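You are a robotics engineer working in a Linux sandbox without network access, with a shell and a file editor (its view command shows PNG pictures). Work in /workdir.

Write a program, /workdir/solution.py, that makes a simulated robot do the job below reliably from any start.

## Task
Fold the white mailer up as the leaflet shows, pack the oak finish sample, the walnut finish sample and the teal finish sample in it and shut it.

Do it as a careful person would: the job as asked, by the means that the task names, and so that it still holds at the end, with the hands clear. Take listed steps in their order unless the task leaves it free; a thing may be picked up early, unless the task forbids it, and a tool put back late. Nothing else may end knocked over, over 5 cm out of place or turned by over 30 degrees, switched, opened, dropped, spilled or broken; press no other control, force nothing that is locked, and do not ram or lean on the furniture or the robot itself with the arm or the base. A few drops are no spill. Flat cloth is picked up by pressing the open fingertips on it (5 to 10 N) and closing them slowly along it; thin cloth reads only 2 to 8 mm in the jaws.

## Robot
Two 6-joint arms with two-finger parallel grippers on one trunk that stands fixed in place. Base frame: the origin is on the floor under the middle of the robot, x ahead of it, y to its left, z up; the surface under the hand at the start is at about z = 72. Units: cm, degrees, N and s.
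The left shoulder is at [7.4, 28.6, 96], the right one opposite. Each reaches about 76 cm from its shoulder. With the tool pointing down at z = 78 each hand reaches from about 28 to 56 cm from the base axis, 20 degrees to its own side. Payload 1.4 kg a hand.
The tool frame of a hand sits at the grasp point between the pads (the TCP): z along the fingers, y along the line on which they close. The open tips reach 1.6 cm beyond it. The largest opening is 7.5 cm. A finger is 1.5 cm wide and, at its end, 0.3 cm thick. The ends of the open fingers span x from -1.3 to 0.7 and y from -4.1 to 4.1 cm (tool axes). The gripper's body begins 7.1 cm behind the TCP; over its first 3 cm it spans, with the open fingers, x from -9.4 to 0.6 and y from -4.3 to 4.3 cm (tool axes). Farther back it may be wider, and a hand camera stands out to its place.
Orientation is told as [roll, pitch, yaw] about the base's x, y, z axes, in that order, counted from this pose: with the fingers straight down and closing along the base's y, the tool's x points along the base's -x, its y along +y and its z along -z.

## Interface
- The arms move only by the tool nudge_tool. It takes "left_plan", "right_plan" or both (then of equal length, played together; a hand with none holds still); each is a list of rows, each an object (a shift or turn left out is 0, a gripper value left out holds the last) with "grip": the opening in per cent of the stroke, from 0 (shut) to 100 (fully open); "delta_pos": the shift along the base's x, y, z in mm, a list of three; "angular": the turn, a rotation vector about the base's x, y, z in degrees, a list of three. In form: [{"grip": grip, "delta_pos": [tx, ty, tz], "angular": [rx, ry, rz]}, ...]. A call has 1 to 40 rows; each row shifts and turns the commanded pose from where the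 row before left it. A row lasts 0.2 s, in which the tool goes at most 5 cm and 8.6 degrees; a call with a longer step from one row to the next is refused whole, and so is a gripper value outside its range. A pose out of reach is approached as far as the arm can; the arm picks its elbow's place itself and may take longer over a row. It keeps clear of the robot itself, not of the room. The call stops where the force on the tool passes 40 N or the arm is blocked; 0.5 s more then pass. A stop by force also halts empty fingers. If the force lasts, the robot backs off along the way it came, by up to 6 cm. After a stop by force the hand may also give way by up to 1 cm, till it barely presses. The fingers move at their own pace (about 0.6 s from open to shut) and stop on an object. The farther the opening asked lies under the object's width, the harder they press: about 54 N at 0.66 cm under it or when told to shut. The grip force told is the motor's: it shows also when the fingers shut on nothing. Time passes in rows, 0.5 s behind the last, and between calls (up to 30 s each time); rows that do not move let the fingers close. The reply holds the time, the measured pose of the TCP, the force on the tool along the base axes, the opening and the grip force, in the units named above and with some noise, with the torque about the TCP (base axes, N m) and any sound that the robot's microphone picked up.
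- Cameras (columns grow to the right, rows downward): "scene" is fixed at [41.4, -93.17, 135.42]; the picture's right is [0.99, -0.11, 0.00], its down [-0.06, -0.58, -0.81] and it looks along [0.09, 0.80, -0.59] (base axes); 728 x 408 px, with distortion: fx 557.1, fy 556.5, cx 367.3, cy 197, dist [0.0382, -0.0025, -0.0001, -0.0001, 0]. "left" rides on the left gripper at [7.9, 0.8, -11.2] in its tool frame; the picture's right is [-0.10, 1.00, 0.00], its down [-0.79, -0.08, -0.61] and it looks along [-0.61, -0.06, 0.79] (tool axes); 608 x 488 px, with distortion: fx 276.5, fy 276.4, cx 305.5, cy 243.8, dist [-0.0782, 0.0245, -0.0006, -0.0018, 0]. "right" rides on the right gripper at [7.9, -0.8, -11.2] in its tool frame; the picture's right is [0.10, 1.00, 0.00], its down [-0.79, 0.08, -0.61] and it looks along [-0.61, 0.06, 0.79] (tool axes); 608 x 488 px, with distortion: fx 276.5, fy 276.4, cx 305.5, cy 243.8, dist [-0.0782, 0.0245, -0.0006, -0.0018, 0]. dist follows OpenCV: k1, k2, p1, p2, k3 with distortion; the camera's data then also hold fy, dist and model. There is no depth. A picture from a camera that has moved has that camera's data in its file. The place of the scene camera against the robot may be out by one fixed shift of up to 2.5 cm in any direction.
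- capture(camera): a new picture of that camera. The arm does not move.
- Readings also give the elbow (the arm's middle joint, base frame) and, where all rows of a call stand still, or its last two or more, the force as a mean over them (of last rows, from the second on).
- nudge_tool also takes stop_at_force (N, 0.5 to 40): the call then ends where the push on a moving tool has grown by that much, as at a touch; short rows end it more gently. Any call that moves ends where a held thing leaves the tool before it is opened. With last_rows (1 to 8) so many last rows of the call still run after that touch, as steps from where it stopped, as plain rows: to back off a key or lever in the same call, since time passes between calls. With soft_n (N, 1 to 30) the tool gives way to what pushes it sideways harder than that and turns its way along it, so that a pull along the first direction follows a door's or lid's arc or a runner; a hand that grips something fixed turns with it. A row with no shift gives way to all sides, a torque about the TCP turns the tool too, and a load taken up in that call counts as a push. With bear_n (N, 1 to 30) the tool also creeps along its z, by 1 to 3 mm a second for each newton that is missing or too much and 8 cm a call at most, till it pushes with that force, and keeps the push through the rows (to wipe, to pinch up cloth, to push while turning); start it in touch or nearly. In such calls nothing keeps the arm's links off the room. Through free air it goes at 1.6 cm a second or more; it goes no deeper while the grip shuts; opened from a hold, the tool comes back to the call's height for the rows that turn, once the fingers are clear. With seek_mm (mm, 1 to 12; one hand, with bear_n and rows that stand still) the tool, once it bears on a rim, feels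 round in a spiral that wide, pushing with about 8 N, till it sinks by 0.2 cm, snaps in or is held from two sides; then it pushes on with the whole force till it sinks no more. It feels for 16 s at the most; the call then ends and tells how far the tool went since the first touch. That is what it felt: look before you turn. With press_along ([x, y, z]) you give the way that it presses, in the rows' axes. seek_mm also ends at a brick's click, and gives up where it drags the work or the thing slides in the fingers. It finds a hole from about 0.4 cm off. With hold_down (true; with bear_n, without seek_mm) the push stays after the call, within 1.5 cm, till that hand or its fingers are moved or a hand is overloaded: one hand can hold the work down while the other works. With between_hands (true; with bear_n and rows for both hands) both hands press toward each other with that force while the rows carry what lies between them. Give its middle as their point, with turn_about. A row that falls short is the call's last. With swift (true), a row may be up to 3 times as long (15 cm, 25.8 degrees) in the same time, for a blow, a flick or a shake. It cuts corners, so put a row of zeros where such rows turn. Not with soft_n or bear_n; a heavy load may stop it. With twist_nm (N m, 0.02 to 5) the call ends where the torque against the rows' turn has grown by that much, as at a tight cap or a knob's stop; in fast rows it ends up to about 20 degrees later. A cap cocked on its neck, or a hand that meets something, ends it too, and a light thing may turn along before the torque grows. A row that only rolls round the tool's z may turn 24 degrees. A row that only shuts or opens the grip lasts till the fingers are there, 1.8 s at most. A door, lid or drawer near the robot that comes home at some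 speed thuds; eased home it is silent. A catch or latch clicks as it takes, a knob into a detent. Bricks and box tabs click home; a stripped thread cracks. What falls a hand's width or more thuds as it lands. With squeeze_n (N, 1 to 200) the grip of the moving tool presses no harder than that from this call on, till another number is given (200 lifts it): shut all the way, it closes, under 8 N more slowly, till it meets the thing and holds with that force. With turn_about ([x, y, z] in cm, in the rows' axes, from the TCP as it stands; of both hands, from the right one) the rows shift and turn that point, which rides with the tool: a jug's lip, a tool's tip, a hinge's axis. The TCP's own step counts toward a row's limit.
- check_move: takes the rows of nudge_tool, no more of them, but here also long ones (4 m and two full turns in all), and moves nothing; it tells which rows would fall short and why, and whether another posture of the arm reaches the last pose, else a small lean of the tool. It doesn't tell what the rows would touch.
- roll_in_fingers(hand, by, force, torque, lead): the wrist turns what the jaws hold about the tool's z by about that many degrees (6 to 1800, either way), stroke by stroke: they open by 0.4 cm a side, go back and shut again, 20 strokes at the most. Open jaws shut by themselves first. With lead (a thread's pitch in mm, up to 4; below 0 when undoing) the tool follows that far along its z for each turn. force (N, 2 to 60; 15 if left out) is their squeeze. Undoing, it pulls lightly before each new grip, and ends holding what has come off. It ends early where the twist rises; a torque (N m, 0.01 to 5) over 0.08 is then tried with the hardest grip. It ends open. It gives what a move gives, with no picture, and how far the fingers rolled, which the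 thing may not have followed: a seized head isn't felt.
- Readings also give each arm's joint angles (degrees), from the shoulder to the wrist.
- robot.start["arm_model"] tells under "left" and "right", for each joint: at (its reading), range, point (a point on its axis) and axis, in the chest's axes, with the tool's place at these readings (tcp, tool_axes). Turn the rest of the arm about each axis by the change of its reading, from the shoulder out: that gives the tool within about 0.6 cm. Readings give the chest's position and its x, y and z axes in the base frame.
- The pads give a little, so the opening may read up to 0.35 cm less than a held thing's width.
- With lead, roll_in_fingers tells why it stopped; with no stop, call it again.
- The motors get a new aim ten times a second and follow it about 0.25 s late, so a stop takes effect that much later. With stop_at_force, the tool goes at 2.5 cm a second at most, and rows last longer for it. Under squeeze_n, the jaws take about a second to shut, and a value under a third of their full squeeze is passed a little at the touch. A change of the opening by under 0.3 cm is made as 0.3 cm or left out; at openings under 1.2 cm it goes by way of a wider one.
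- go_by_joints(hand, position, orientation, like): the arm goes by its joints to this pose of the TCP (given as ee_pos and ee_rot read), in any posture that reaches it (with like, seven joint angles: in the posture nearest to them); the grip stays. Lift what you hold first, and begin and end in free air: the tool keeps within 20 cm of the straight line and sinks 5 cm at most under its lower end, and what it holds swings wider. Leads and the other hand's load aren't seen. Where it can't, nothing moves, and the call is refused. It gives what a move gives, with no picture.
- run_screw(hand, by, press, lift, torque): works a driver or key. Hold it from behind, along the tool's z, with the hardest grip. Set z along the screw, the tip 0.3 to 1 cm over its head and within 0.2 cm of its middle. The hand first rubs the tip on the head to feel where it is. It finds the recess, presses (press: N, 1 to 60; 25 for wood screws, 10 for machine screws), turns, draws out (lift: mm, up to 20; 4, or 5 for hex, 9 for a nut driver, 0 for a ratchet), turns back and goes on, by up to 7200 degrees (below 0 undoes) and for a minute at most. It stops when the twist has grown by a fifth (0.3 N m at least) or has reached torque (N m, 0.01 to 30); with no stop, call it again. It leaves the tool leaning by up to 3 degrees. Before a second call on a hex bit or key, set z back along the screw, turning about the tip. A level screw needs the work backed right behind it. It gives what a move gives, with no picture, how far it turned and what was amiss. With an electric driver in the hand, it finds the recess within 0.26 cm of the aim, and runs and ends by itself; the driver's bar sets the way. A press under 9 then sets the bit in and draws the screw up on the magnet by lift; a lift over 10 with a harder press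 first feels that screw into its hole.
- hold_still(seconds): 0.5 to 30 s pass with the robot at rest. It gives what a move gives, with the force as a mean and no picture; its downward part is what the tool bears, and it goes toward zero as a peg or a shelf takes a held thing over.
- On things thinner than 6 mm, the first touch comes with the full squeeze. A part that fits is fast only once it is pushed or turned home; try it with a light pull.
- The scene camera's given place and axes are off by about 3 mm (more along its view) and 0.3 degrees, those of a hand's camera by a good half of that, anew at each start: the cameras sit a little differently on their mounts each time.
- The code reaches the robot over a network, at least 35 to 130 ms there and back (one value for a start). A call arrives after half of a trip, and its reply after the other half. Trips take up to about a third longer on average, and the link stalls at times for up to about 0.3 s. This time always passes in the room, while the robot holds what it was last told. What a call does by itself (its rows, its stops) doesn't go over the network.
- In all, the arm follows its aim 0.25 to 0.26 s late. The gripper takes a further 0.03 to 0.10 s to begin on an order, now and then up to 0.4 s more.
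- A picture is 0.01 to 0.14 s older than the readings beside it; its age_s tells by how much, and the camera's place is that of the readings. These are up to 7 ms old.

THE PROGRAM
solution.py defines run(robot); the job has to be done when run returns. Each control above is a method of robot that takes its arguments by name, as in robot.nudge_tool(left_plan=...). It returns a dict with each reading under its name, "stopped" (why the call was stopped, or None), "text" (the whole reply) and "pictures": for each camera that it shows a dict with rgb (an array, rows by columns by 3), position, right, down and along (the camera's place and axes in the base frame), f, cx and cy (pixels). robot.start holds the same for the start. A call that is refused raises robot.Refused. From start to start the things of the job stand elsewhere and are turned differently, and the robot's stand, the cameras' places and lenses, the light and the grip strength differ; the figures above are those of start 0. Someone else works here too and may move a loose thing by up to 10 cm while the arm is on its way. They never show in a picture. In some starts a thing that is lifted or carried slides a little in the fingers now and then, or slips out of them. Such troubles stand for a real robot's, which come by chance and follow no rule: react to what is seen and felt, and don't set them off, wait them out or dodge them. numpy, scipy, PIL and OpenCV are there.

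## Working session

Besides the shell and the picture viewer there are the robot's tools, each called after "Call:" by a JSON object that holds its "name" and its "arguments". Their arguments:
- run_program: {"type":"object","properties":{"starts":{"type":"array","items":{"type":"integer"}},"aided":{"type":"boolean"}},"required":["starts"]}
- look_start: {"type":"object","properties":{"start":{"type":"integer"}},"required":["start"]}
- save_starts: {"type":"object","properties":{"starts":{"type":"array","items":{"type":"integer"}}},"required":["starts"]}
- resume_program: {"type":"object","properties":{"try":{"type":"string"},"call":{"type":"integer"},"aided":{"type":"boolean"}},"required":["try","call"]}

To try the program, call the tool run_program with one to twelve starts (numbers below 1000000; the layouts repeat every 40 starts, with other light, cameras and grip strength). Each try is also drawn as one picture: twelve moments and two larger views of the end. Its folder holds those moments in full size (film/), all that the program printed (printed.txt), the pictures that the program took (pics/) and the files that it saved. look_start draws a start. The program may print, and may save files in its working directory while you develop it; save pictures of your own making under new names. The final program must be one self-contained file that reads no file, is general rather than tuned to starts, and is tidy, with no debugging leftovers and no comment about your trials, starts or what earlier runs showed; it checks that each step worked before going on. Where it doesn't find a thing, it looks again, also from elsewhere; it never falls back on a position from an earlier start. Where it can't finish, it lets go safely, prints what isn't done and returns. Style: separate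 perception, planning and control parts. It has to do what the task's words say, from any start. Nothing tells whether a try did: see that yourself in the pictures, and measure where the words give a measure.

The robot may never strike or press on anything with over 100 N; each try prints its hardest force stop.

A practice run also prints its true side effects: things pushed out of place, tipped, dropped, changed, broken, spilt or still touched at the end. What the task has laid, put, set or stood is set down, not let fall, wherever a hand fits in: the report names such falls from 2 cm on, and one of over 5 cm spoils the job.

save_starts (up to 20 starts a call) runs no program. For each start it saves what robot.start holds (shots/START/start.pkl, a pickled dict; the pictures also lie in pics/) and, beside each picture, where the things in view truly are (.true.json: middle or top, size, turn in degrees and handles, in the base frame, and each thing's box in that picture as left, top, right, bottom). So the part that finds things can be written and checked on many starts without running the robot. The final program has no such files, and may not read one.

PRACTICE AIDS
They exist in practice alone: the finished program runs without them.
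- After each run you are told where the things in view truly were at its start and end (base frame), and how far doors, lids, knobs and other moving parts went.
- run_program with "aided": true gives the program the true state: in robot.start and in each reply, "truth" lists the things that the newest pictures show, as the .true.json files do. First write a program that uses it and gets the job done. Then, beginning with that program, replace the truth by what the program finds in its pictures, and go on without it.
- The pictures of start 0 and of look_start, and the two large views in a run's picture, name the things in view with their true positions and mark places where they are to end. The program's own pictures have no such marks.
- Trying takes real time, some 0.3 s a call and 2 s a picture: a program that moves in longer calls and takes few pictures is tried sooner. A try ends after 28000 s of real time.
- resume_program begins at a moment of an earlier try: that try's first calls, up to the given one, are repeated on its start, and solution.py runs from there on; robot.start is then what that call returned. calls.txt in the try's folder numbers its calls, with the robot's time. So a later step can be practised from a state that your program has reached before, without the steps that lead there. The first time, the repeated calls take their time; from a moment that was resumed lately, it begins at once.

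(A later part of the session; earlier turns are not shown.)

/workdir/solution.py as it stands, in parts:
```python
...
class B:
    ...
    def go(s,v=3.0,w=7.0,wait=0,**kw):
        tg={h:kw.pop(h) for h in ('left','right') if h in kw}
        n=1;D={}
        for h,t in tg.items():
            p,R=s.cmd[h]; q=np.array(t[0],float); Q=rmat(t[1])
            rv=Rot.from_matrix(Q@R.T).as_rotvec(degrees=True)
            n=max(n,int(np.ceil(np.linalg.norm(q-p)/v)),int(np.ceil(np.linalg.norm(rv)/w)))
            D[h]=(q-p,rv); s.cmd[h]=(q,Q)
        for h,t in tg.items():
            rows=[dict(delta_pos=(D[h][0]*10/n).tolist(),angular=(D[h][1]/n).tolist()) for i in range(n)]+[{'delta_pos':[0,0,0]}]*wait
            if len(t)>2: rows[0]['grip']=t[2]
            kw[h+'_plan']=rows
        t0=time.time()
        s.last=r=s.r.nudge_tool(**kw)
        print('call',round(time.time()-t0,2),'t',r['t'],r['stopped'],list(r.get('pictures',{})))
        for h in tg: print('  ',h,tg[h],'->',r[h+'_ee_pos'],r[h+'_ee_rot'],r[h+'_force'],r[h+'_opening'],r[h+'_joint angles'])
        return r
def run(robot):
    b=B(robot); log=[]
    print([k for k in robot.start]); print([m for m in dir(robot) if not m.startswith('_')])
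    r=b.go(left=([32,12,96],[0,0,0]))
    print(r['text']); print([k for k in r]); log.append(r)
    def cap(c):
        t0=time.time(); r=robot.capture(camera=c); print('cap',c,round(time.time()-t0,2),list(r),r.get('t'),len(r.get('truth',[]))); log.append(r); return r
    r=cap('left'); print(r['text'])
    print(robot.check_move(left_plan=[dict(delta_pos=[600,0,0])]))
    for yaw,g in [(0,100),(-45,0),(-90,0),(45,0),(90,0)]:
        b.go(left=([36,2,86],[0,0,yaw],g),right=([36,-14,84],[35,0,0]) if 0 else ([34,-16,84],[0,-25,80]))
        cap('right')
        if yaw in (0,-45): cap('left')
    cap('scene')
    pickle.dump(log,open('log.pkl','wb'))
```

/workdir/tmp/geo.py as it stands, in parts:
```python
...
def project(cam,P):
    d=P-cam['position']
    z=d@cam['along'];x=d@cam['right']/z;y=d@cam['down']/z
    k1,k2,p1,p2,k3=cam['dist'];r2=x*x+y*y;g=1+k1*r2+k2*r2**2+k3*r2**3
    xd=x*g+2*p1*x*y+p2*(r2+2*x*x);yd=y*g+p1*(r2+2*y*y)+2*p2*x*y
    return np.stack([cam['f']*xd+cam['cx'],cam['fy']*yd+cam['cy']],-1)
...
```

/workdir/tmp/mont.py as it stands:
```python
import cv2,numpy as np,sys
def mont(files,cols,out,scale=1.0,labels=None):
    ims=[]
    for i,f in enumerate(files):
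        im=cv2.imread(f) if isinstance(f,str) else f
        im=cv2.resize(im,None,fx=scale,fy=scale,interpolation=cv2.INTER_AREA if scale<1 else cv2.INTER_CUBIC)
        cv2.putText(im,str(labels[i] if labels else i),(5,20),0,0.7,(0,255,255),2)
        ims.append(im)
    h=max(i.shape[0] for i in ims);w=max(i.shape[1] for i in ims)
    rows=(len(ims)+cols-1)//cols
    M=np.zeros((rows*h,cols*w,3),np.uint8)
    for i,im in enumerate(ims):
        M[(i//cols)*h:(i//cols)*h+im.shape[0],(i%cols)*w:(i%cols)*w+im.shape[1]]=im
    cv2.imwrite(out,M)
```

```bash
cd /workdir; ls -R runs/003_start21 | head -70; cut -c1-600 runs/003_start21/printed.txt | head -40; cat runs/003_start21/calls.txt | cut -c1-200
```

```text
runs/003_start21:
calls.txt
film
film.png
log.pkl
pics
printed.txt
solution.py

runs/003_start21/film:
00_0s.png
01_0s.png
02_5s.png
03_5s.png
04_5s.png
05_15s.png
06_15s.png
07_17s.png
08_17s.png
09_17s.png
10_17s.png
11_17s.png

runs/003_start21/pics:
000_left.json
000_left.png
000_right.json
000_right.png
000_scene.json
000_scene.png
002_left.json
002_left.png
005_right.json
005_right.png
007_left.json
007_left.png
009_right.json
009_right.png
010_left.json
010_left.png
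012_right.json
012_right.png
015_right.json
015_right.png
017_right.json
017_right.png
018_scene.json
018_scene.png
['stopped', 'text', 't', 'left_ee_pos', 'left_ee_rot', 'left_force', 'left_ft_torque', 'left_opening', 'left_finger_force', 'left_joint angles', 'left_elbow', 'right_ee_pos', 'right_ee_rot', 'right_force', 'right_ft_torque', 'right_opening', 'right_finger_force', 'right_joint angles', 'right_elbow', 'chest position', 'chest axes', 'truth', 'pictures', 'arm_model']
['Refused', 'start']
call 0.88 t 1.4 None []
   left ([32, 12, 96], [0, 0, 0]) -> [31.99, 12.26, 95.68] [0.3, 0.1, 0.0] [-0.6, 0.7, 0.4] 7.51 [30.4, 17.9, 0.0, 89.1, 73.3, 90.2, 30.4]
t: 1.4
left_ee_pos: [31.99, 12.26, 95.68]
left_ee_rot: [0.3, 0.1, 0.0]
left_force: [-0.6, 0.7, 0.4]
left_ft_torque: [0.01, 0.01, 0.04]
left_opening: 7.51
left_finger_force: 0.0
left_joint angles: [30.4, 17.9, 0.0, 89.1, 73.3, 90.2, 30.4]
left_elbow: [14.7, 24.92, 121.09]
right_ee_pos: [32.03, -23.09, 96.23]
right_ee_rot: [0.4, -0.1, -0.1]
right_force: [-0.9, 0.2, 0.1]
right_ft_torque: [0.03, 0.01, 0.01]
right_opening: 7.51
right_finger_force: 0.2
right_joint angles: [12.6, 8.7, 0.0, 99.2, 71.9, 89.7, 12.7]
right_elbow: [11.9, -28.69, 122.12]
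left joints allow a turn about the tool's z of: [150.0, -90.0]
chest position: [0.01, 0.01, 95.99]
chest axes: [[1.0, 0.0, 0.0], [0.0, 1.0, 0.0], [0.0, 0.0, 1.0]]
['stopped', 'text', 't', 'left_ee_pos', 'left_ee_rot', 'left_force', 'left_ft_torque', 'left_opening', 'left_finger_force', 'left_joint angles', 'left_elbow', 'right_ee_pos', 'right_ee_rot', 'right_force', 'right_ft_torque', 'right_opening', 'right_finger_force', 'right_joint angles', 'right_elbow', "left joints allow a turn about the tool's z of", 'chest position', 'chest axes', 'truth', 'pictures']
cap left 0.62 ['stopped', 'text', 'taken', 'truth', 'pictures'] None 16
taken
{'stopped': None, 'text': 'left hand would fall short: row 1 (row 1: joint 4 at its end (1 is at the shoulder); short by 49.0 cm and 0.0 degrees; no clear posture reaches the last pose from here)', 'left hand would fall short': 'row 1 (row 1: joint 4 at its end (1 is at the shoulder); short by 49.0 cm and 0.0 degrees; no clear posture reaches the last pose from here)', 'truth': [{'name': 'white mailer', 'centre': [40.7, 5.3, 72.1], 'size': [19.6, 11.3, 0.3], 'yaw': -67.0, 'tilt': 0, 'foot_top_z': [72.0, 72.3]}, {'name': 'oak finish sample', 'centre': [36.9, -24.5, 74.2], 'size': [8.0, 5.2, 1.6
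call 1.92 t 4.9 None []
   left ([36, 2, 86], [0, 0, 0], 100) -> [36.0, 2.38, 86.04] [0.2, 0.0, -0.1] [-0.8, 0.1, -0.1] 7.51 [38.8, 41.7, 0.0, 75.0, 63.4, 90.2, 38.7]
   right ([34, -16, 84], [0, -25, 80]) -> [34.18, -16.03, 84.01] [-0.3, -25.0, 79.7] [0.3, -0.6, -0.5] 7.51 [21.7, 10.4, 0.0, 126.7, 28.8, 69.1, -55.3]
cap right 0.85 ['stopped', 'text', 'taken', 'truth', 'pictures'] None 16
cap left 0.58 ['stopped', 'text', 'taken', 'truth', 'pictures'] None 16
call 1.28 t 7.2 None []
   left ([36, 2, 86], [0, 0, -45], 0) -> [36.02, 2.16, 86.19] [-0.1, -0.2, -44.6] [-0.7, 0.1, 0.5] 0.0 [42.9, 44.4, 0.0, 69.9, 65.5, 89.9, -1.6]
   right ([34, -16, 84], [0, -25, 80]) -> [34.15, -16.06, 83.98] [-0.3, -25.0, 79.8] [-0.8, -1.6, 0.9] 7.51 [21.7, 10.4, 0.0, 126.8, 28.8, 69.1, -55.4]
cap right 0.57 ['stopped', 'text', 'taken', 'truth', 'pictures'] None 16
cap left 0.6 ['stopped', 'text', 'taken', 'truth', 'pictures'] None 16
call 1.38 t 9.6 None []
   left ([36, 2, 86], [0, 0, -90], 0) -> [36.05, 2.23, 85.85] [-0.4, 0.3, -89.6] [-0.9, 2.1, -1.4] 0.0 [46.9, 42.0, 0.0, 74.9, 63.5, 89.9, -42.7]
1 1.4 s nudge_tool
2 1.6 s capture
3 1.7 s check_move
4 4.9 s nudge_tool
5 5.0 s capture
6 5.2 s capture
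7 7.2 s nudge_tool
8 7.3 s capture
9 7.5 s capture
10 9.6 s nudge_tool
11 9.7 s capture
12 14.5 s nudge_tool
13 14.6 s capture
14 16.5 s nudge_tool
15 16.6 s capture
16 16.7 s capture
```

View /workdir/runs/003_start21/film.png

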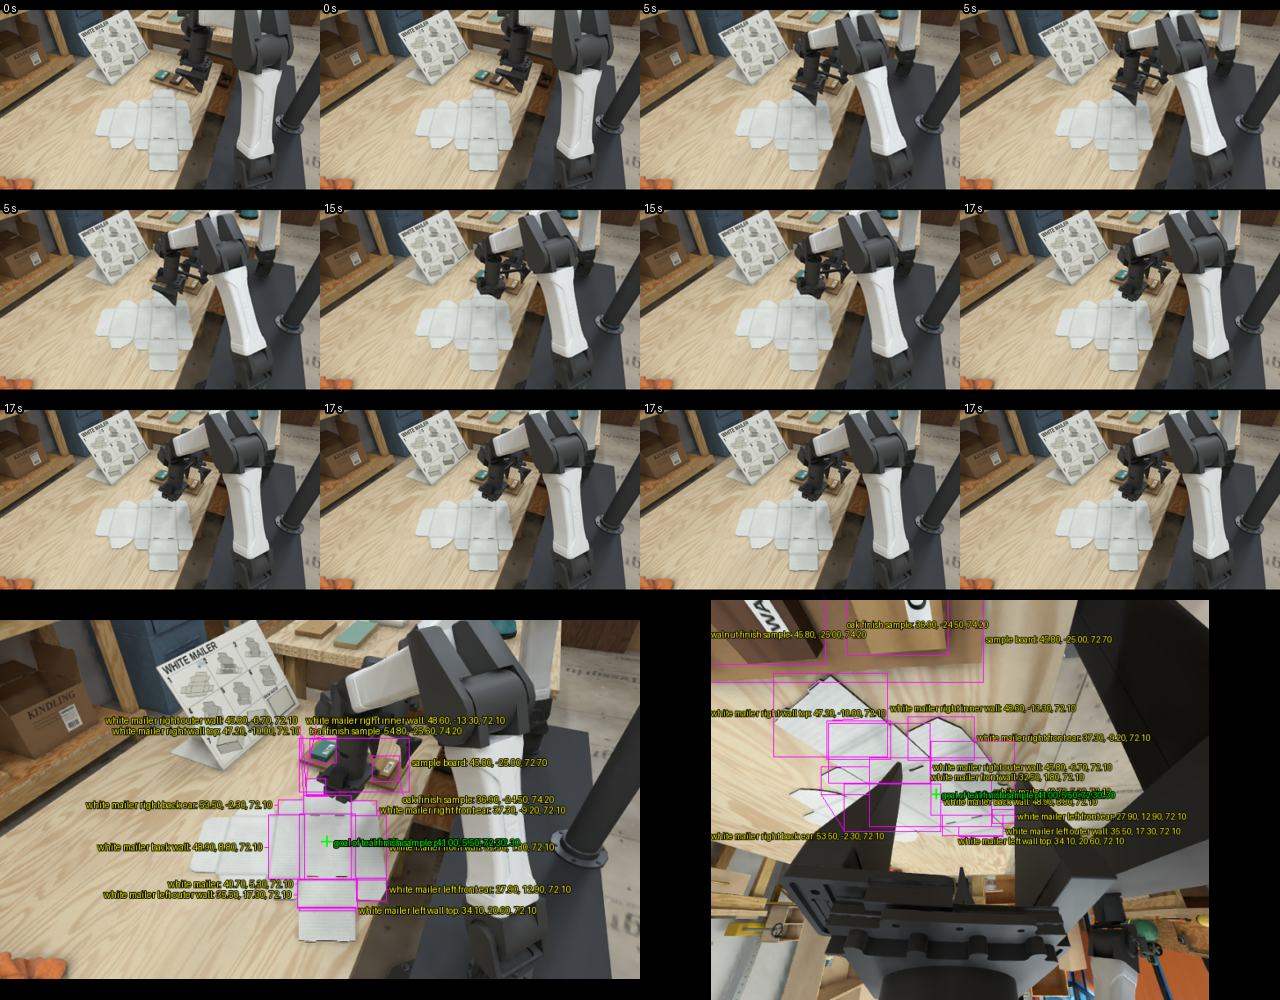

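```bash
cd /workdir; python3 - <<'E'
s=open('solution.py').read()
s=s[:s.index('def run')]+'''def run(robot):
    b=B(robot); log=[]
    def cap(c):
        r=robot.capture(camera=c); log.append((b.last,r)); return r
    b.go(left=([38,12,92],[0,0,0]),right=([38,-20,92],[0,0,0]))
    b.go(left=([38,6,88],[0,0,0],0),right=([40,-8,91],[80,0,0]))
    cap('right')
    for p,o,g in [([38,6,88],[0,0,-90],0),([38,6,88],[0,0,-90],100),([38,8,88],[0,0,-140],100),([38,6,88],[0,0,-45],100),([38,6,88],[0,0,75],100),([38,6,88],[0,0,75],0),([38,6,92],[-70,0,0],100),([38,6,92],[-70,0,0],0)]:
        b.go(left=(p,o,g)); cap('right')
    pickle.dump(log,open('log.pkl','wb'))
'''
s=s.replace("print('call'","s.log('call'").replace("print('  ',h","s.log('  ',h").replace("    def go(","    def log(s,*a): print(*a,file=open('log.txt','a'))\n    def go(")
open('solution.py','w').write(s)
E
```

```text
(no output)
```

Call:
{"name": "run_program", "arguments": {"starts": [21]}}

```text
start 21: the program ran to its end; ended at 27 s after 19 calls; force stops 0; side effects: none; picture: runs/004_start21/film.png
truly, at the start (base frame, cm): white mailer middle [40.7, 5.3, 72.1], turned -67.0 degrees; oak finish sample middle [36.9, -24.5, 74.2], turned -94.0 degrees; white mailer inside top [41.0, 5.5, 72.3], turned -67.0 degrees; walnut finish sample middle [45.8, -25.0, 74.2], turned -94.0 degrees; teal finish sample middle [54.8, -25.6, 74.2], turned -94.0 degrees; white mailer front wall middle [32.5, 1.8, 72.1], turned to 0.0 degrees (shut 90.0, open 0.0); white mailer left front ear middle [27.9, 12.9, 72.1], turned to -0.0 degrees (shut 90.0, open 0.0); sample board middle [45.8, -25.0, 72.7], turned -94.0 degrees; white mailer right front ear middle [37.3, -9.2, 72.1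], turned to -0.0 degrees (shut 90.0, open 0.0); white mailer left outer wall middle [35.5, 17.3, 72.1], turned to -0.0 degrees (shut 90.0, open 0.0); white mailer right inner wall middle [48.6, -13.3, 72.1], turned to 0.0 degrees (shut 90.0, open 0.0); white mailer left wall top middle [34.1, 20.6, 72.1], turned to 0.0 degrees (shut 90.0, open 0.0); white mailer right wall top middle [47.2, -10.0, 72.1], turned to 0.0 degrees (shut 90.0, open 0.0); white mailer right outer wall middle [45.8, -6.7, 72.1], turned to -0.0 degrees (shut 90.0, open 0.0); white mailer left inner wall middle [32.7, 23.9, 72.1], turned to 0.0 degrees (shut 90.0, open 0.0); white mailer back wall middle [48.9, 8.8, 72.1], turned to -0.0 degrees (shut 90.0, open 0.0)
truly, at the end (base frame, cm): white mailer middle [40.7, 5.3, 72.1], turned -67.0 degrees; oak finish sample middle [36.9, -24.5, 74.2], turned -94.0 degrees; white mailer inside top [41.0, 5.5, 72.3], turned -67.0 degrees; walnut finish sample middle [45.8, -25.0, 74.2], turned -94.0 degrees; teal finish sample middle [54.8, -25.6, 74.2], turned -94.0 degrees; white mailer right front ear middle [37.3, -9.2, 72.1], turned to -0.0 degrees (shut 90.0, open 0.0); white mailer right outer wall middle [45.8, -6.7, 72.1], turned to -0.0 degrees (shut 90.0, open 0.0); white mailer right wall top middle [47.2, -10.0, 72.1], turned to 0.0 degrees (shut 90.0, open 0.0); white mailer front wall middle [32.5, 1.8, 72.1], turned to 0.0 degrees (shut 90.0, open 0.0); white mailer right inner wall middle [48.6, -13.3, 72.1], turned to 0.0 degrees (shut 90.0, open 0.0); white mailer left front ear middle [27.9, 12.9, 72.1], turned to -0.0 degrees (shut 90.0, open 0.0); white mailer left outer wall middle [35.5, 17.3, 72.1], turned to -0.0 degrees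 (shut 90.0, open 0.0); white mailer right back ear middle [53.5, -2.3, 72.1], turned to 0.0 degrees (shut 90.0, open 0.0); white mailer back wall middle [48.9, 8.8, 72.1], turned to -0.0 degrees (shut 90.0, open 0.0); white mailer left wall top middle [34.1, 20.6, 72.1], turned to 0.0 degrees (shut 90.0, open 0.0); sample board middle [45.8, -25.0, 72.7], turned -94.0 degrees
truly, parts that move: white mailer front wall turns from 90 (shut) to 0 (open) degrees: 0 at the start, 0 to 0 on the way, 0 at the end; white mailer left front ear turns from 90 (shut) to 0 (open) degrees: -0 at the start, -0 to -0 on the way, -0 at the end; white mailer right front ear turns from 90 (shut) to 0 (open) degrees: -0 at the start, -0 to -0 on the way, -0 at the end; white mailer left outer wall turns from 90 (shut) to 0 (open) degrees: -0 at the start, -0 to -0 on the way, -0 at the end; white mailer right inner wall turns from 90 (shut) to 0 (open) degrees: 0 at the start, 0 to 0 on the way, 0 at the end; white mailer left wall top turns from 90 (shut) to 0 (open) degrees: 0 at the start, 0 to 0 on the way, 0 at the end; white mailer right wall top turns from 90 (shut) to 0 (open) degrees: 0 at the start, 0 to 0 on the way, 0 at the end; white mailer right outer wall turns from 90 (shut) to 0 (open) degrees: -0 at the start, -0 to -0 on the way, -0 at the end
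```

```bash
cd /workdir/tmp; cat ../runs/004_start21/log.txt | cut -c1-150; python3 -c "
from mont import *
import pickle
L=pickle.load(open('../runs/004_start21/log.pkl','rb'))
mont([np.ascontiguousarray(r['pictures']['right']['rgb'][:380,:,::-1]) for _,r in L],3,'z.png',1.0)"
```

```text
call 1.29 t 1.7 None []
   left ([38, 12, 92], [0, 0, 0]) -> [37.84, 11.99, 92.05] [0.2, 0.0, 0.1] [0.4, 0.3, 0.9] 7.51 [26.5, 30.6, 0.0, 79.2, 70.4, 90.2, 26.6]
   right ([38, -20, 92], [0, 0, 0]) -> [37.94, -20.05, 92.03] [0.0, 0.0, 0.0] [1.8, -0.2, 0.5] 7.51 [15.3, 24.2, 0.0, 88.8, 67.1, 90.0, 15.3]
call 2.2 t 4.8 None []
   left ([38, 6, 88], [0, 0, 0], 0) -> [38.06, 6.16, 88.03] [-0.1, 0.0, -0.1] [0.8, 0.9, -0.1] 0.0 [33.1, 39.3, 0.0, 74.5, 66.2, 89.9, 33.1]
   right ([40, -8, 91], [80, 0, 0]) -> [40.38, -7.91, 91.21] [79.9, -0.6, -0.2] [0.6, -0.5, 1.8] 7.51 [8.4, 33.9, 0.0, 115.7, -10.0, 13.3, 40.6]
call 2.51 t 8.2 None []
   left ([38, 6, 88], [0, 0, -90], 0) -> [38.07, 6.07, 87.81] [0.0, 0.1, -89.6] [1.3, -1.4, 0.4] 0.0 [41.4, 37.7, 0.0, 77.6, 64.7, 90.0, -48.2]
call 0.97 t 9.8 None []
   left ([38, 6, 88], [0, 0, -90], 100) -> [38.09, 6.08, 88.03] [-0.3, 0.0, -89.8] [-0.2, 1.5, -0.6] 7.49 [41.4, 37.7, 0.0, 77.0, 65.5, 89.8, -48.4]
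call 1.68 t 12.3 None []
   left ([38, 8, 88], [0, 0, -140], 100) -> [37.87, 7.82, 87.83] [-0.3, -0.1, -140.1] [1.4, -1.5, -0.3] 7.49 [41.3, 27.1, 0.0, 94.3, 58.9, 90.0, -98.8
call 2.36 t 15.9 None []
   left ([38, 6, 88], [0, 0, -45], 100) -> [37.92, 6.04, 88.13] [0.1, -0.4, -45.3] [-1.8, 0.4, -0.2] 7.49 [37.7, 40.6, 0.0, 71.9, 67.1, 90.0, -7.6]
call 2.73 t 20.3 None []
   left ([38, 6, 88], [0, 0, 75], 100) -> [38.08, 6.14, 87.84] [0.2, -0.3, 75.1] [0.6, -0.6, -0.3] 7.49 [30.6, 28.4, 0.0, 92.3, 59.6, 90.2, 105.7]
call 0.85 t 21.7 None []
   left ([38, 6, 88], [0, 0, 75], 0) -> [38.03, 6.18, 87.76] [0.3, -0.3, 75.1] [0.1, -0.8, 0.1] 0.0 [30.7, 28.3, 0.0, 92.6, 59.4, 90.2, 105.7]
call 2.4 t 25.4 None []
   left ([38, 6, 92], [-70, 0, 0], 100) -> [37.73, 6.04, 91.99] [-69.9, 0.3, 0.3] [-1.1, 0.7, 0.7] 7.51 [13.0, 25.8, 0.0, 116.8, 5.5, 23.8, 34.5]
call 0.81 t 26.8 None []
   left ([38, 6, 92], [-70, 0, 0], 0) -> [37.85, 6.04, 92.03] [-69.8, 0.1, 0.2] [-0.9, 0.2, -0.7] 0.0 [13.0, 25.9, 0.0, 116.4, 6.1, 23.9, 34.1]
```

View /workdir/tmp/z.png

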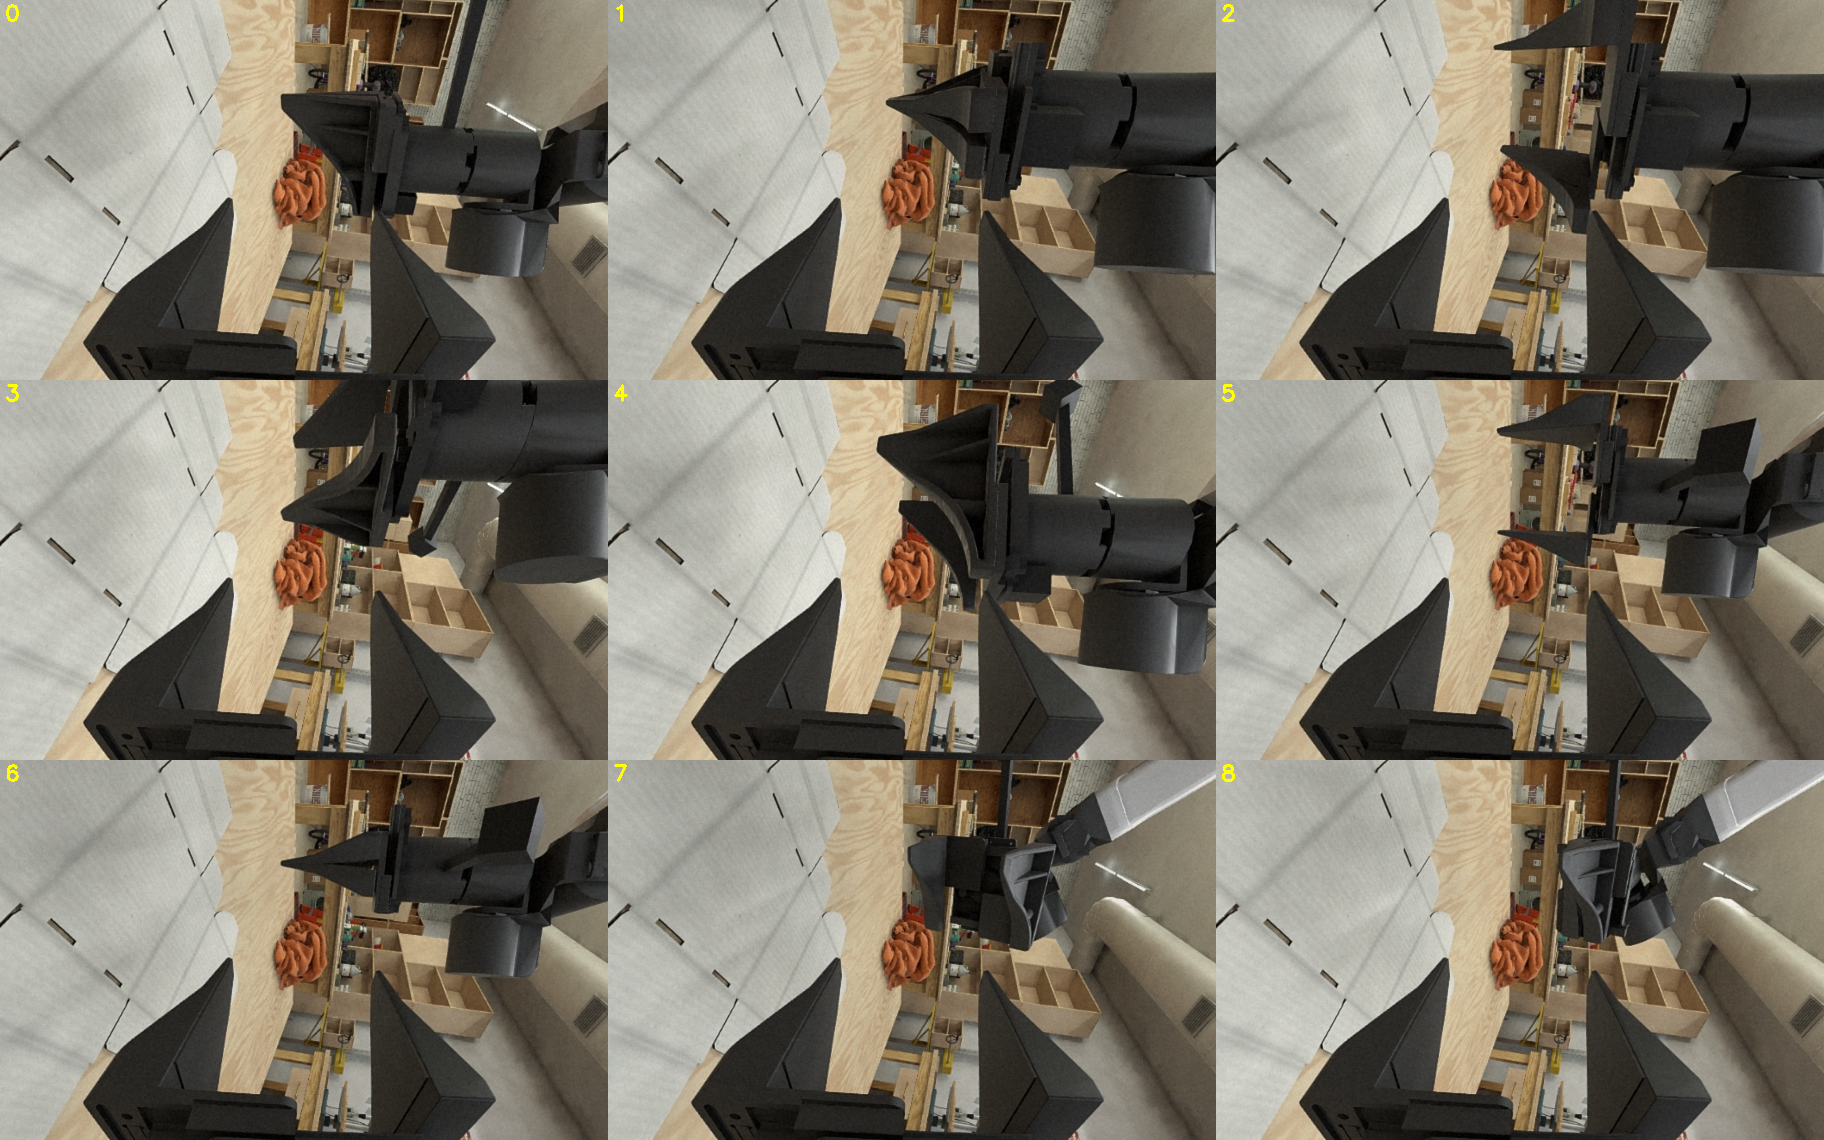

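```bash
cd /workdir/tmp; cat > g.py <<'E'
from geo import *
from scipy.spatial.transform import Rotation as Rot
R0=np.diag([-1.,1,-1])
def rmat(rpy): return Rot.from_euler('xyz',rpy,degrees=True).as_matrix()@R0
L=pickle.load(open('../runs/004_start21/log.pkl','rb'))
outs=[]
S=28
for i,ax in [(0,0),(6,1),(5,1)]:
    st,r=L[i];cam=r['pictures']['right'];p=np.array(st['left_ee_pos']);R=rmat(st['left_ee_rot'])
    lo,hi=(-15,12) if ax==0 else (-9,9)
    a,z=np.meshgrid(np.arange(lo,hi,1/S),np.arange(-24,4,1/S))
    Q=np.zeros(a.shape+(3,));Q[...,ax]=a;Q[...,2]=z
    q=project(cam,Q@R.T+p).astype(np.float32)
    im=cv2.remap(cam['rgb'][...,::-1],q[...,0],q[...,1],cv2.INTER_CUBIC)
    im=(255*(im/255)**0.55).astype(np.uint8)
    for k in range(lo,hi):
        for m in range(-24,4):
            cv2.circle(im,(int((k-lo)*S),int((m+24)*S)),2 if k%5 and m%5 else 3,(0,0,255) if k==0 or m==0 else (0,255,255) if k%5==0 or m%5==0 else (0,200,0),-1)
    outs.append(im)
    print((cam['position']-p)@R)
cv2.imwrite('z.png',np.hstack(outs))
E
python3 g.py
```

```text
[  5.58578226 -25.34735866  -4.31576711]
[25.89757103 -0.98448914 -4.75088367]
[25.86962057 -0.94411921 -4.66884039]
```

View /workdir/tmp/z.png

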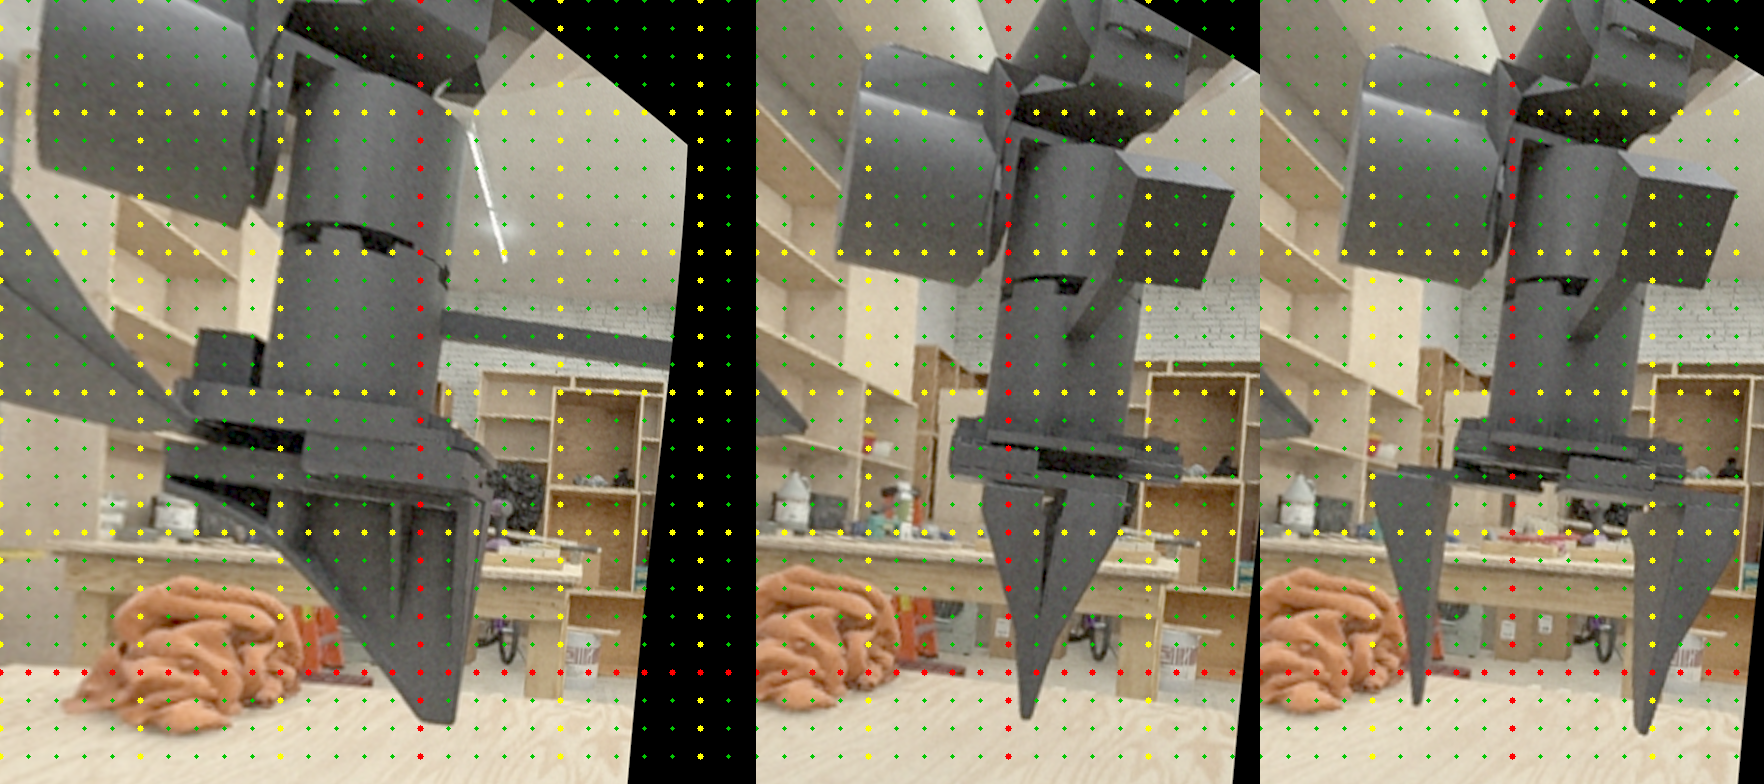

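```bash
cd /workdir
cat > lib0.py <<'E'
import numpy as np, time, pickle
from scipy.spatial.transform import Rotation as Rot
R0=np.diag([-1.,1,-1])
def rmat(rpy): return Rot.from_euler('xyz',rpy,degrees=True).as_matrix()@R0
def unit(v): v=np.array(v,float); return v/np.linalg.norm(v)
def frame(z,x):
    z=unit(z); x=unit(np.array(x,float)-z*np.dot(x,z)); return np.column_stack([x,np.cross(z,x),z])
def rot(ax,deg): return Rot.from_rotvec(unit(ax)*deg,degrees=True).as_matrix()
class B:
    def __init__(s,robot):
        s.r=robot; s.last=robot.start; s.pics=[]; s.T={}
        s.cmd={h:s.meas(h) for h in ('left','right')}
        s.note(robot.start)
    def meas(s,h): return np.array(s.last[h+'_ee_pos']),rmat(s.last[h+'_ee_rot'])
    def log(s,*a): print(*a,file=open('log.txt','a'))
    def note(s,r):
        s.now={}
        for t in r.get('truth',[]): s.T[t['name']]=t; s.now[t['name']]=t
    def angles(s):
        m=s.now.get('white mailer',{})
        return f"M{m.get('centre')},{m.get('yaw')},t{m.get('tilt')} "+' '.join(''.join(w[0] for w in n.split()[2:])+'=%.0f'%t['now'] for n,t in sorted(s.now.items()) if 'now' in t and abs(t['now'])>=0.5)
    def cap(s,*cs):
        for c in cs:
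            r=s.r.capture(camera=c); s.note(r); s.pics.append((c,s.last,r))
            s.log('   pic',len(s.pics)-1,c,s.angles())
        return r['pictures'][c]
    def go(s,v=3.0,w=7.0,wait=0,tag='',**kw):
        """left/right: list of (p,R[,grip]) waypoints of the TCP"""
        tg={h:kw.pop(h) for h in ('left','right') if h in kw}
        tg={h:(t if isinstance(t,list) else [t]) for h,t in tg.items()}
        rows={h:[] for h in tg}
        for k in range(max(len(t) for t in tg.values())):
            n=1;D={}
            for h,ts in tg.items():
                t=ts[min(k,len(ts)-1)]
                p,R=s.cmd[h]; q=np.array(t[0],float); Q=t[1]
                rv=Rot.from_matrix(Q@R.T).as_rotvec(degrees=True)
                n=max(n,int(np.ceil(np.linalg.norm(q-p)/v)),int(np.ceil(np.linalg.norm(rv)/w)))
                D[h]=(q-p,rv,t); s.cmd[h]=(q,Q)
            for h in tg:
                rr=[dict(delta_pos=(D[h][0]*10/n).tolist(),angular=(D[h][1]/n).tolist()) for i in range(n)]
                if len(D[h][2])>2: rr[0]['grip']=D[h][2][2]
                rows[h]+=rr
        for h in tg: rows[h]+=[{'delta_pos':[0,0,0]}]*wait
        n=len(next(iter(rows.values())))
        for i in range(0,n,40):
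            s.last=r=s.r.nudge_tool(**{h+'_plan':rows[h][i:i+40] for h in tg},**kw); s.note(r)
            if r['stopped']: break
        s.log(tag,'t',r['t'],r['stopped'] or '',s.angles(),[ (k,r[k]) for k in r if 'sound' in k or 'short' in k or 'hear' in k] or '')
        for h in tg:
            p,R=s.meas(h)
            s.log('     ',h[0],np.round(p,2),'err',np.round(p-s.cmd[h][0],2),np.round(Rot.from_matrix(R@s.cmd[h][1].T).as_rotvec(degrees=True),1),'F',r[h+'_force'],'o',r[h+'_opening'],np.round(np.delete(r[h+'_joint angles'],2)).astype(int))
            if r['stopped']: s.cmd[h]=(p,R)
        return r
    def save(s): pickle.dump(s.pics,open('log.pkl','wb'))
def at(tip,R,g=None,off=(0,0,1.6)):
    p=np.array(tip,float)-R@np.array(off,float)
    return (p,R) if g is None else (p,R,g)
def mframe(T):
    m=T['white mailer'];a=m['yaw']
    return np.array(m['centre'][:2]+[72.0]),rot([0,0,1],a)
E
cat > e1.py <<'E'
def run(robot):
    b=B(robot); c,M=mframe(b.T)
    W=lambda u,v,z: c+M@np.array([u,v,z])
    b.cap('scene')
    Rh=M@frame([-0.3,0,-1],[0,-1,0])
    b.go(right=at(W(0,0,10),Rh,0),left=at(W(-27,0,12),M@frame([0,0,-1],[0,-1,0]),100))
    for z in [1.5,0.8,0.3,0,-0.5,-1,-1.5]: b.go(right=at(W(0,0,z),Rh),wait=2,tag=f'hold{z}')
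    # scoop with the lower finger, leaning 50 deg
    Rl=M@frame([np.sin(np.radians(50)),0,-np.cos(np.radians(50))],[0,-1,0])
    sg=np.sign(-Rl[2,1]); off=(0,sg*3.9,1.6)
    b.go(left=at(W(-26,0,4),Rl,100,off))
    for z in [1,0.5,0,-0.5,-1]: b.go(left=at(W(-26,0,z),Rl,None,off),wait=2,tag=f'down{z}')
    b.cap('left')
    for u in [-25,-24,-23.5,-23,-22.5,-22,-21]: b.go(left=at(W(u,0,-0.5),Rl,None,off),tag=f'push{u}')
    b.cap('left','scene')
    for z in [0,0.5,1,2]: b.go(left=at(W(-21,0,z),Rl,None,off),tag=f'up{z}')
    b.cap('left','scene')
    b.save()
E
cat lib0.py e1.py > solution.py
```

```text
(no output)
```

Call:
{"name": "run_program", "arguments": {"starts": [21], "aided": true}}

```text
start 21: the program ran to its end; ended at 30 s after 31 calls; force stops 0; side effects: sample mailer is still touched; picture: runs/005_start21/film.png
truly, at the start (base frame, cm): white mailer middle [40.7, 5.3, 72.1], turned -67.0 degrees; oak finish sample middle [36.9, -24.5, 74.2], turned -94.0 degrees; white mailer inside top [41.0, 5.5, 72.3], turned -67.0 degrees; walnut finish sample middle [45.8, -25.0, 74.2], turned -94.0 degrees; teal finish sample middle [54.8, -25.6, 74.2], turned -94.0 degrees; white mailer front wall middle [32.5, 1.8, 72.1], turned to 0.0 degrees (shut 90.0, open 0.0); white mailer left front ear middle [27.9, 12.9, 72.1], turned to -0.0 degrees (shut 90.0, open 0.0); sample board middle [45.8, -25.0, 72.7], turned -94.0 degrees; white mailer right front ear middle [37.3, -9.2, 72.1], turned to -0.0 degrees (shut 90.0, open 0.0); white mailer left outer wall middle [35.5, 17.3, 72.1], turned to -0.0 degrees (shut 90.0, open 0.0); white mailer right inner wall middle [48.6, -13.3, 72.1], turned to 0.0 degrees (shut 90.0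, open 0.0); white mailer left wall top middle [34.1, 20.6, 72.1], turned to 0.0 degrees (shut 90.0, open 0.0); white mailer right wall top middle [47.2, -10.0, 72.1], turned to 0.0 degrees (shut 90.0, open 0.0); white mailer right outer wall middle [45.8, -6.7, 72.1], turned to -0.0 degrees (shut 90.0, open 0.0); white mailer left inner wall middle [32.7, 23.9, 72.1], turned to 0.0 degrees (shut 90.0, open 0.0); white mailer back wall middle [48.9, 8.8, 72.1], turned to -0.0 degrees (shut 90.0, open 0.0)
truly, at the end (base frame, cm): white mailer middle [41.6, 4.2, 72.1], turned -67.0 degrees; oak finish sample middle [36.9, -24.6, 74.2], turned -94.0 degrees; white mailer inside top [41.9, 4.3, 72.3], turned -67.0 degrees; walnut finish sample middle [45.9, -25.2, 74.2], turned -94.0 degrees; teal finish sample middle [54.9, -25.9, 74.2], turned -94.0 degrees; white mailer left inner wall middle [33.6, 22.7, 72.2], turned to -0.0 degrees (shut 90.0, open 0.0); white mailer left wall top middle [35.0, 19.5, 72.2], turned to 0.0 degrees (shut 90.0, open 0.0); white mailer front wall middle [33.4, 0.6, 72.2], turned to 0.0 degrees (shut 90.0, open 0.0); white mailer back wall middle [49.8, 7.7, 72.2], turned to 0.0 degrees (shut 90.0, open 0.0); white mailer left outer wall middle [36.4, 16.2, 72.2], turned to 0.0 degrees (shut 90.0, open 0.0); white mailer right outer wall middle [46.7, -7.9, 72.2], turned to 0.0 degrees (shut 90.0, open 0.0); white mailer left front ear middle [28.8, 11.7, 72.2], turned to 0.1 degrees (shut 90.0, open 0.0); white mailer left back ear middle [44.9, 18.6, 72.2], turned to 0.1 degrees (shut 90.0, open 0.0); white mailer right back ear middle [54.4, -3.4, 72.2], turned to 0.1 degrees (shut 90.0, open 0.0); white mailer right front ear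 middle [38.3, -10.3, 72.2], turned to 0.1 degrees (shut 90.0, open 0.0); white mailer right wall top middle [48.2, -11.2, 72.2], turned to 0.0 degrees (shut 90.0, open 0.0)
truly, parts that move: white mailer front wall turns from 90 (shut) to 0 (open) degrees: 0 at the start, 0 to 0 on the way, 0 at the end; white mailer left front ear turns from 90 (shut) to 0 (open) degrees: -0 at the start, -0 to 0.1 on the way, 0.1 at the end; white mailer right front ear turns from 90 (shut) to 0 (open) degrees: -0 at the start, -0 to 0.1 on the way, 0.1 at the end; white mailer left outer wall turns from 90 (shut) to 0 (open) degrees: -0 at the start, -0 to -0 on the way, 0 at the end; white mailer right inner wall turns from 90 (shut) to 0 (open) degrees: 0 at the start, 0 to 0 on the way, 0 at the end; white mailer left wall top turns from 90 (shut) to 0 (open) degrees: 0 at the start, 0 to 0 on the way, 0 at the end; white mailer right wall top turns from 90 (shut) to 0 (open) degrees: 0 at the start, 0 to 0 on the way, 0 at the end; white mailer right outer wall turns from 90 (shut) to 0 (open) degrees: -0 at the start, -0 to -0 on the way, 0 at the end
```

```bash
cd /workdir; cat > tmp/show.py <<'E'
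import sys,glob,pickle,numpy as np
sys.path.insert(0,'/workdir/tmp')
from mont import mont
d=sorted(glob.glob('/workdir/runs/*'))[-1] if sys.argv[1]=='l' else glob.glob(f'/workdir/runs/{int(sys.argv[1]):03d}_*')[0]
L=pickle.load(open(d+'/log.pkl','rb'))
idx=[int(a) for a in sys.argv[4:]] or list(range(len(L)))
mont([np.ascontiguousarray(L[i][2]['pictures'][L[i][0]]['rgb'][:408,:,::-1]) for i in idx],int(sys.argv[2]),'/workdir/tmp/z.png',float(sys.argv[3]),idx)
E
cat $(ls -d runs/* | tail -1)/log.txt; python3 tmp/show.py l 3 0.8 1 2 3 4 5
```

```text
   pic 0 scene M[40.7, 5.3, 72.1],-67.0,t0 
 t 2.9  M[40.7, 5.3, 72.1],-67.0,t0  
      l [30.12 29.98 85.44] err [-0.03 -0.17 -0.16] [ 0.3 -0.1  0.1] F [-1.4, 0.1, 0.6] o 7.51 [ -3   9 124  46  90  20]
      r [41.31  5.06 83.6 ] err [0.43 0.18 0.07] [ 0.  -0.3 -0.4] F [-1.9, -2.6, -0.1] o 0.0 [38 68 33 74 74 16]
hold1.5 t 4.6  M[40.7, 5.3, 72.1],-67.0,t0  
      r [41.18  5.06 75.39] err [0.3  0.18 0.36] [ 0.1 -0.3 -0.1] F [-0.4, -0.7, -0.4] o 0.0 [38 72 45 58 74 16]
hold0.8 t 5.8  M[40.7, 5.3, 72.1],-67.0,t0  
      r [41.07  4.94 74.54] err [0.19 0.06 0.21] [-0.1 -0.1 -0.1] F [0.1, 0.5, 0.2] o 0.0 [38 72 46 57 74 16]
hold0.3 t 7.0  M[40.7, 5.3, 72.1],-67.0,t0  
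      r [40.96  4.89 74.11] err [0.08 0.01 0.28] [-0.1 -0.  -0.1] F [-1.5, -1.1, 1.6] o 0.0 [38 72 47 56 74 16]
hold0 t 8.3  M[40.7, 5.3, 72.1],-67.0,t0  
      r [41.04  4.84 74.11] err [ 0.16 -0.04  0.58] [-0.1  0.1 -0.1] F [-0.3, 1.2, 1.9] o 0.0 [38 72 46 57 74 16]
hold-0.5 t 9.5  M[40.7, 5.3, 72.1],-67.0,t0  
      r [41.01  4.86 74.07] err [ 0.13 -0.02  1.04] [-0.2  0.1 -0.1] F [-2.2, -1.7, 2.1] o 0.0 [38 73 46 57 74 16]
hold-1 t 10.8  M[40.7, 5.3, 72.1],-67.0,t0  
      r [41.02  4.88 74.03] err [0.14 0.   1.5 ] [-0.2  0.1 -0.1] F [-2.1, -1.1, 4.2] o 0.0 [38 73 46 57 74 16]
hold-1.5 t 12.0  M[40.7, 5.3, 72.1],-67.0,t0  
      r [41.01  4.89 74.  ] err [0.13 0.01 1.97] [-0.2  0.1 -0.1] F [-2.7, -3.0, 5.1] o 0.0 [38 73 46 57 74 16]
 t 14.2  M[40.7, 5.3, 72.1],-67.0,t0  
      l [31.04 28.06 79.95] err [-0.    0.01 -0.07] [0.2 0.2 0.3] F [0.8, -0.6, 0.3] o 7.51 [-25  27 136  20  40  -3]
down1 t 15.5  M[40.7, 5.3, 72.1],-67.0,t0  
      l [31.08 28.11 76.97] err [ 0.04  0.06 -0.05] [ 0.4 -0.1  0.3] F [0.0, 0.2, 0.3] o 7.51 [-26  33 136  13  40  -4]
down0.5 t 16.7  M[40.7, 5.3, 72.1],-67.0,t0  
      l [30.93 28.08 76.59] err [-0.11  0.03  0.07] [0.2 0.2 0.3] F [0.4, -0.8, -0.1] o 7.51 [-26  34 136  13  40  -4]
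down0 t 18.0  M[40.7, 5.3, 72.1],-67.0,t0  
      l [30.9  28.02 76.38] err [-0.14 -0.03  0.36] [0.1 0.5 0.4] F [-1.5, 1.3, 2.9] o 7.49 [-26  35 136  12  40  -3]
down-0.5 t 19.2  M[40.7, 5.3, 72.1],-67.0,t0  
      l [30.97 28.06 76.35] err [-0.07  0.01  0.83] [-0.8  0.9  1. ] F [-1.7, 2.7, 6.9] o 7.49 [-26  36 135  13  40  -3]
down-1 t 20.4  M[40.7, 5.3, 72.1],-67.0,t0  
      l [31.   28.12 76.35] err [-0.04  0.07  1.33] [-1.6  1.1  1.5] F [-3.7, 4.9, 10.5] o 7.45 [-26  36 135  13  39  -3]
   pic 1 left M[40.7, 5.3, 72.1],-67.0,t0 
push-25 t 21.4  M[40.7, 5.3, 72.1],-67.0,t0  
      l [31.29 27.82 76.31] err [-0.14  0.69  0.79] [-0.6  1.7  2.1] F [-4.2, 8.1, 9.7] o 7.49 [-25  35 136  11  40   0]
push-24 t 22.2  M[40.7, 5.3, 72.1],-67.0,t0  
      l [31.76 27.4  76.25] err [-0.06  1.19  0.73] [0.5 2.  2.6] F [-4.9, 9.8, 13.5] o 7.49 [-24  34 136   8  41   3]
push-23.5 t 23.1  M[40.7, 5.3, 72.1],-67.0,t0  
      l [32.07 27.1  76.19] err [0.05 1.35 0.67] [1.1 2.  2.8] F [-4.7, 10.3, 13.3] o 7.49 [-22  34 137   7  42   5]
push-23 t 23.9  M[40.7, 5.3, 72.1],-67.0,t0  
      l [32.4  26.66 76.19] err [0.19 1.37 0.67] [1.5 1.3 2.6] F [-3.9, 8.9, 12.1] o 7.49 [-21  34 137   5  42   6]
push-22.5 t 24.7  M[40.7, 5.3, 72.1],-67.0,t0  
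      l [32.69 26.36 76.15] err [0.28 1.53 0.63] [1.8 1.3 2.9] F [-5.1, 11.1, 14.4] o 7.49 [-20  34 138   3  42   8]
push-22 t 25.6  M[40.7, 5.3, 72.1],-67.0,t0  
      l [32.96 26.07 76.15] err [0.36 1.7  0.63] [2.1 1.3 3.1] F [-4.7, 12.7, 16.6] o 7.49 [-20  34 138   2  43  10]
push-21 t 26.4  M[41.5, 4.2, 72.1],-67.0,t0  
      l [33.44 24.24 76.09] err [0.44 0.79 0.57] [ 1.7 -0.   1.3] F [-2.4, 5.8, 10.0] o 7.49 [-16  34 139  -3  42  13]
   pic 2 left M[41.5, 4.2, 72.1],-67.0,t0 
   pic 3 scene M[41.6, 4.2, 72.1],-67.0,t0 
up0 t 27.5  M[41.6, 4.2, 72.1],-67.0,t0  
      l [33.35 24.13 76.13] err [0.35 0.68 0.11] [1.1 0.4 1.4] F [-1.5, 4.8, 4.1] o 7.51 [-16  34 139  -2  42  13]
up0.5 t 28.4  M[41.6, 4.2, 72.1],-67.0,t0  
      l [32.93 23.98 76.19] err [-0.07  0.53 -0.33] [1.  1.1 1.2] F [-1.5, 3.4, -1.0] o 7.51 [-16  34 139  -2  42  13]
up1 t 29.2  M[41.6, 4.2, 72.1],-67.0,t0  
      l [33.08 23.66 76.72] err [ 0.08  0.21 -0.3 ] [1.  0.3 0.4] F [0.9, 0.1, -0.2] o 7.51 [-15  32 139  -1  42  13]
up2 t 30.0  M[41.6, 4.2, 72.1],-67.0,t0  
      l [33.19 23.59 77.92] err [ 0.19  0.14 -0.1 ] [0.9 0.1 0.3] F [0.9, 0.2, -0.7] o 7.51 [-15  30 139   1  42  13]
   pic 4 left M[41.6, 4.2, 72.1],-67.0,t0 
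   pic 5 scene M[41.6, 4.2, 72.1],-67.0,t0 
```

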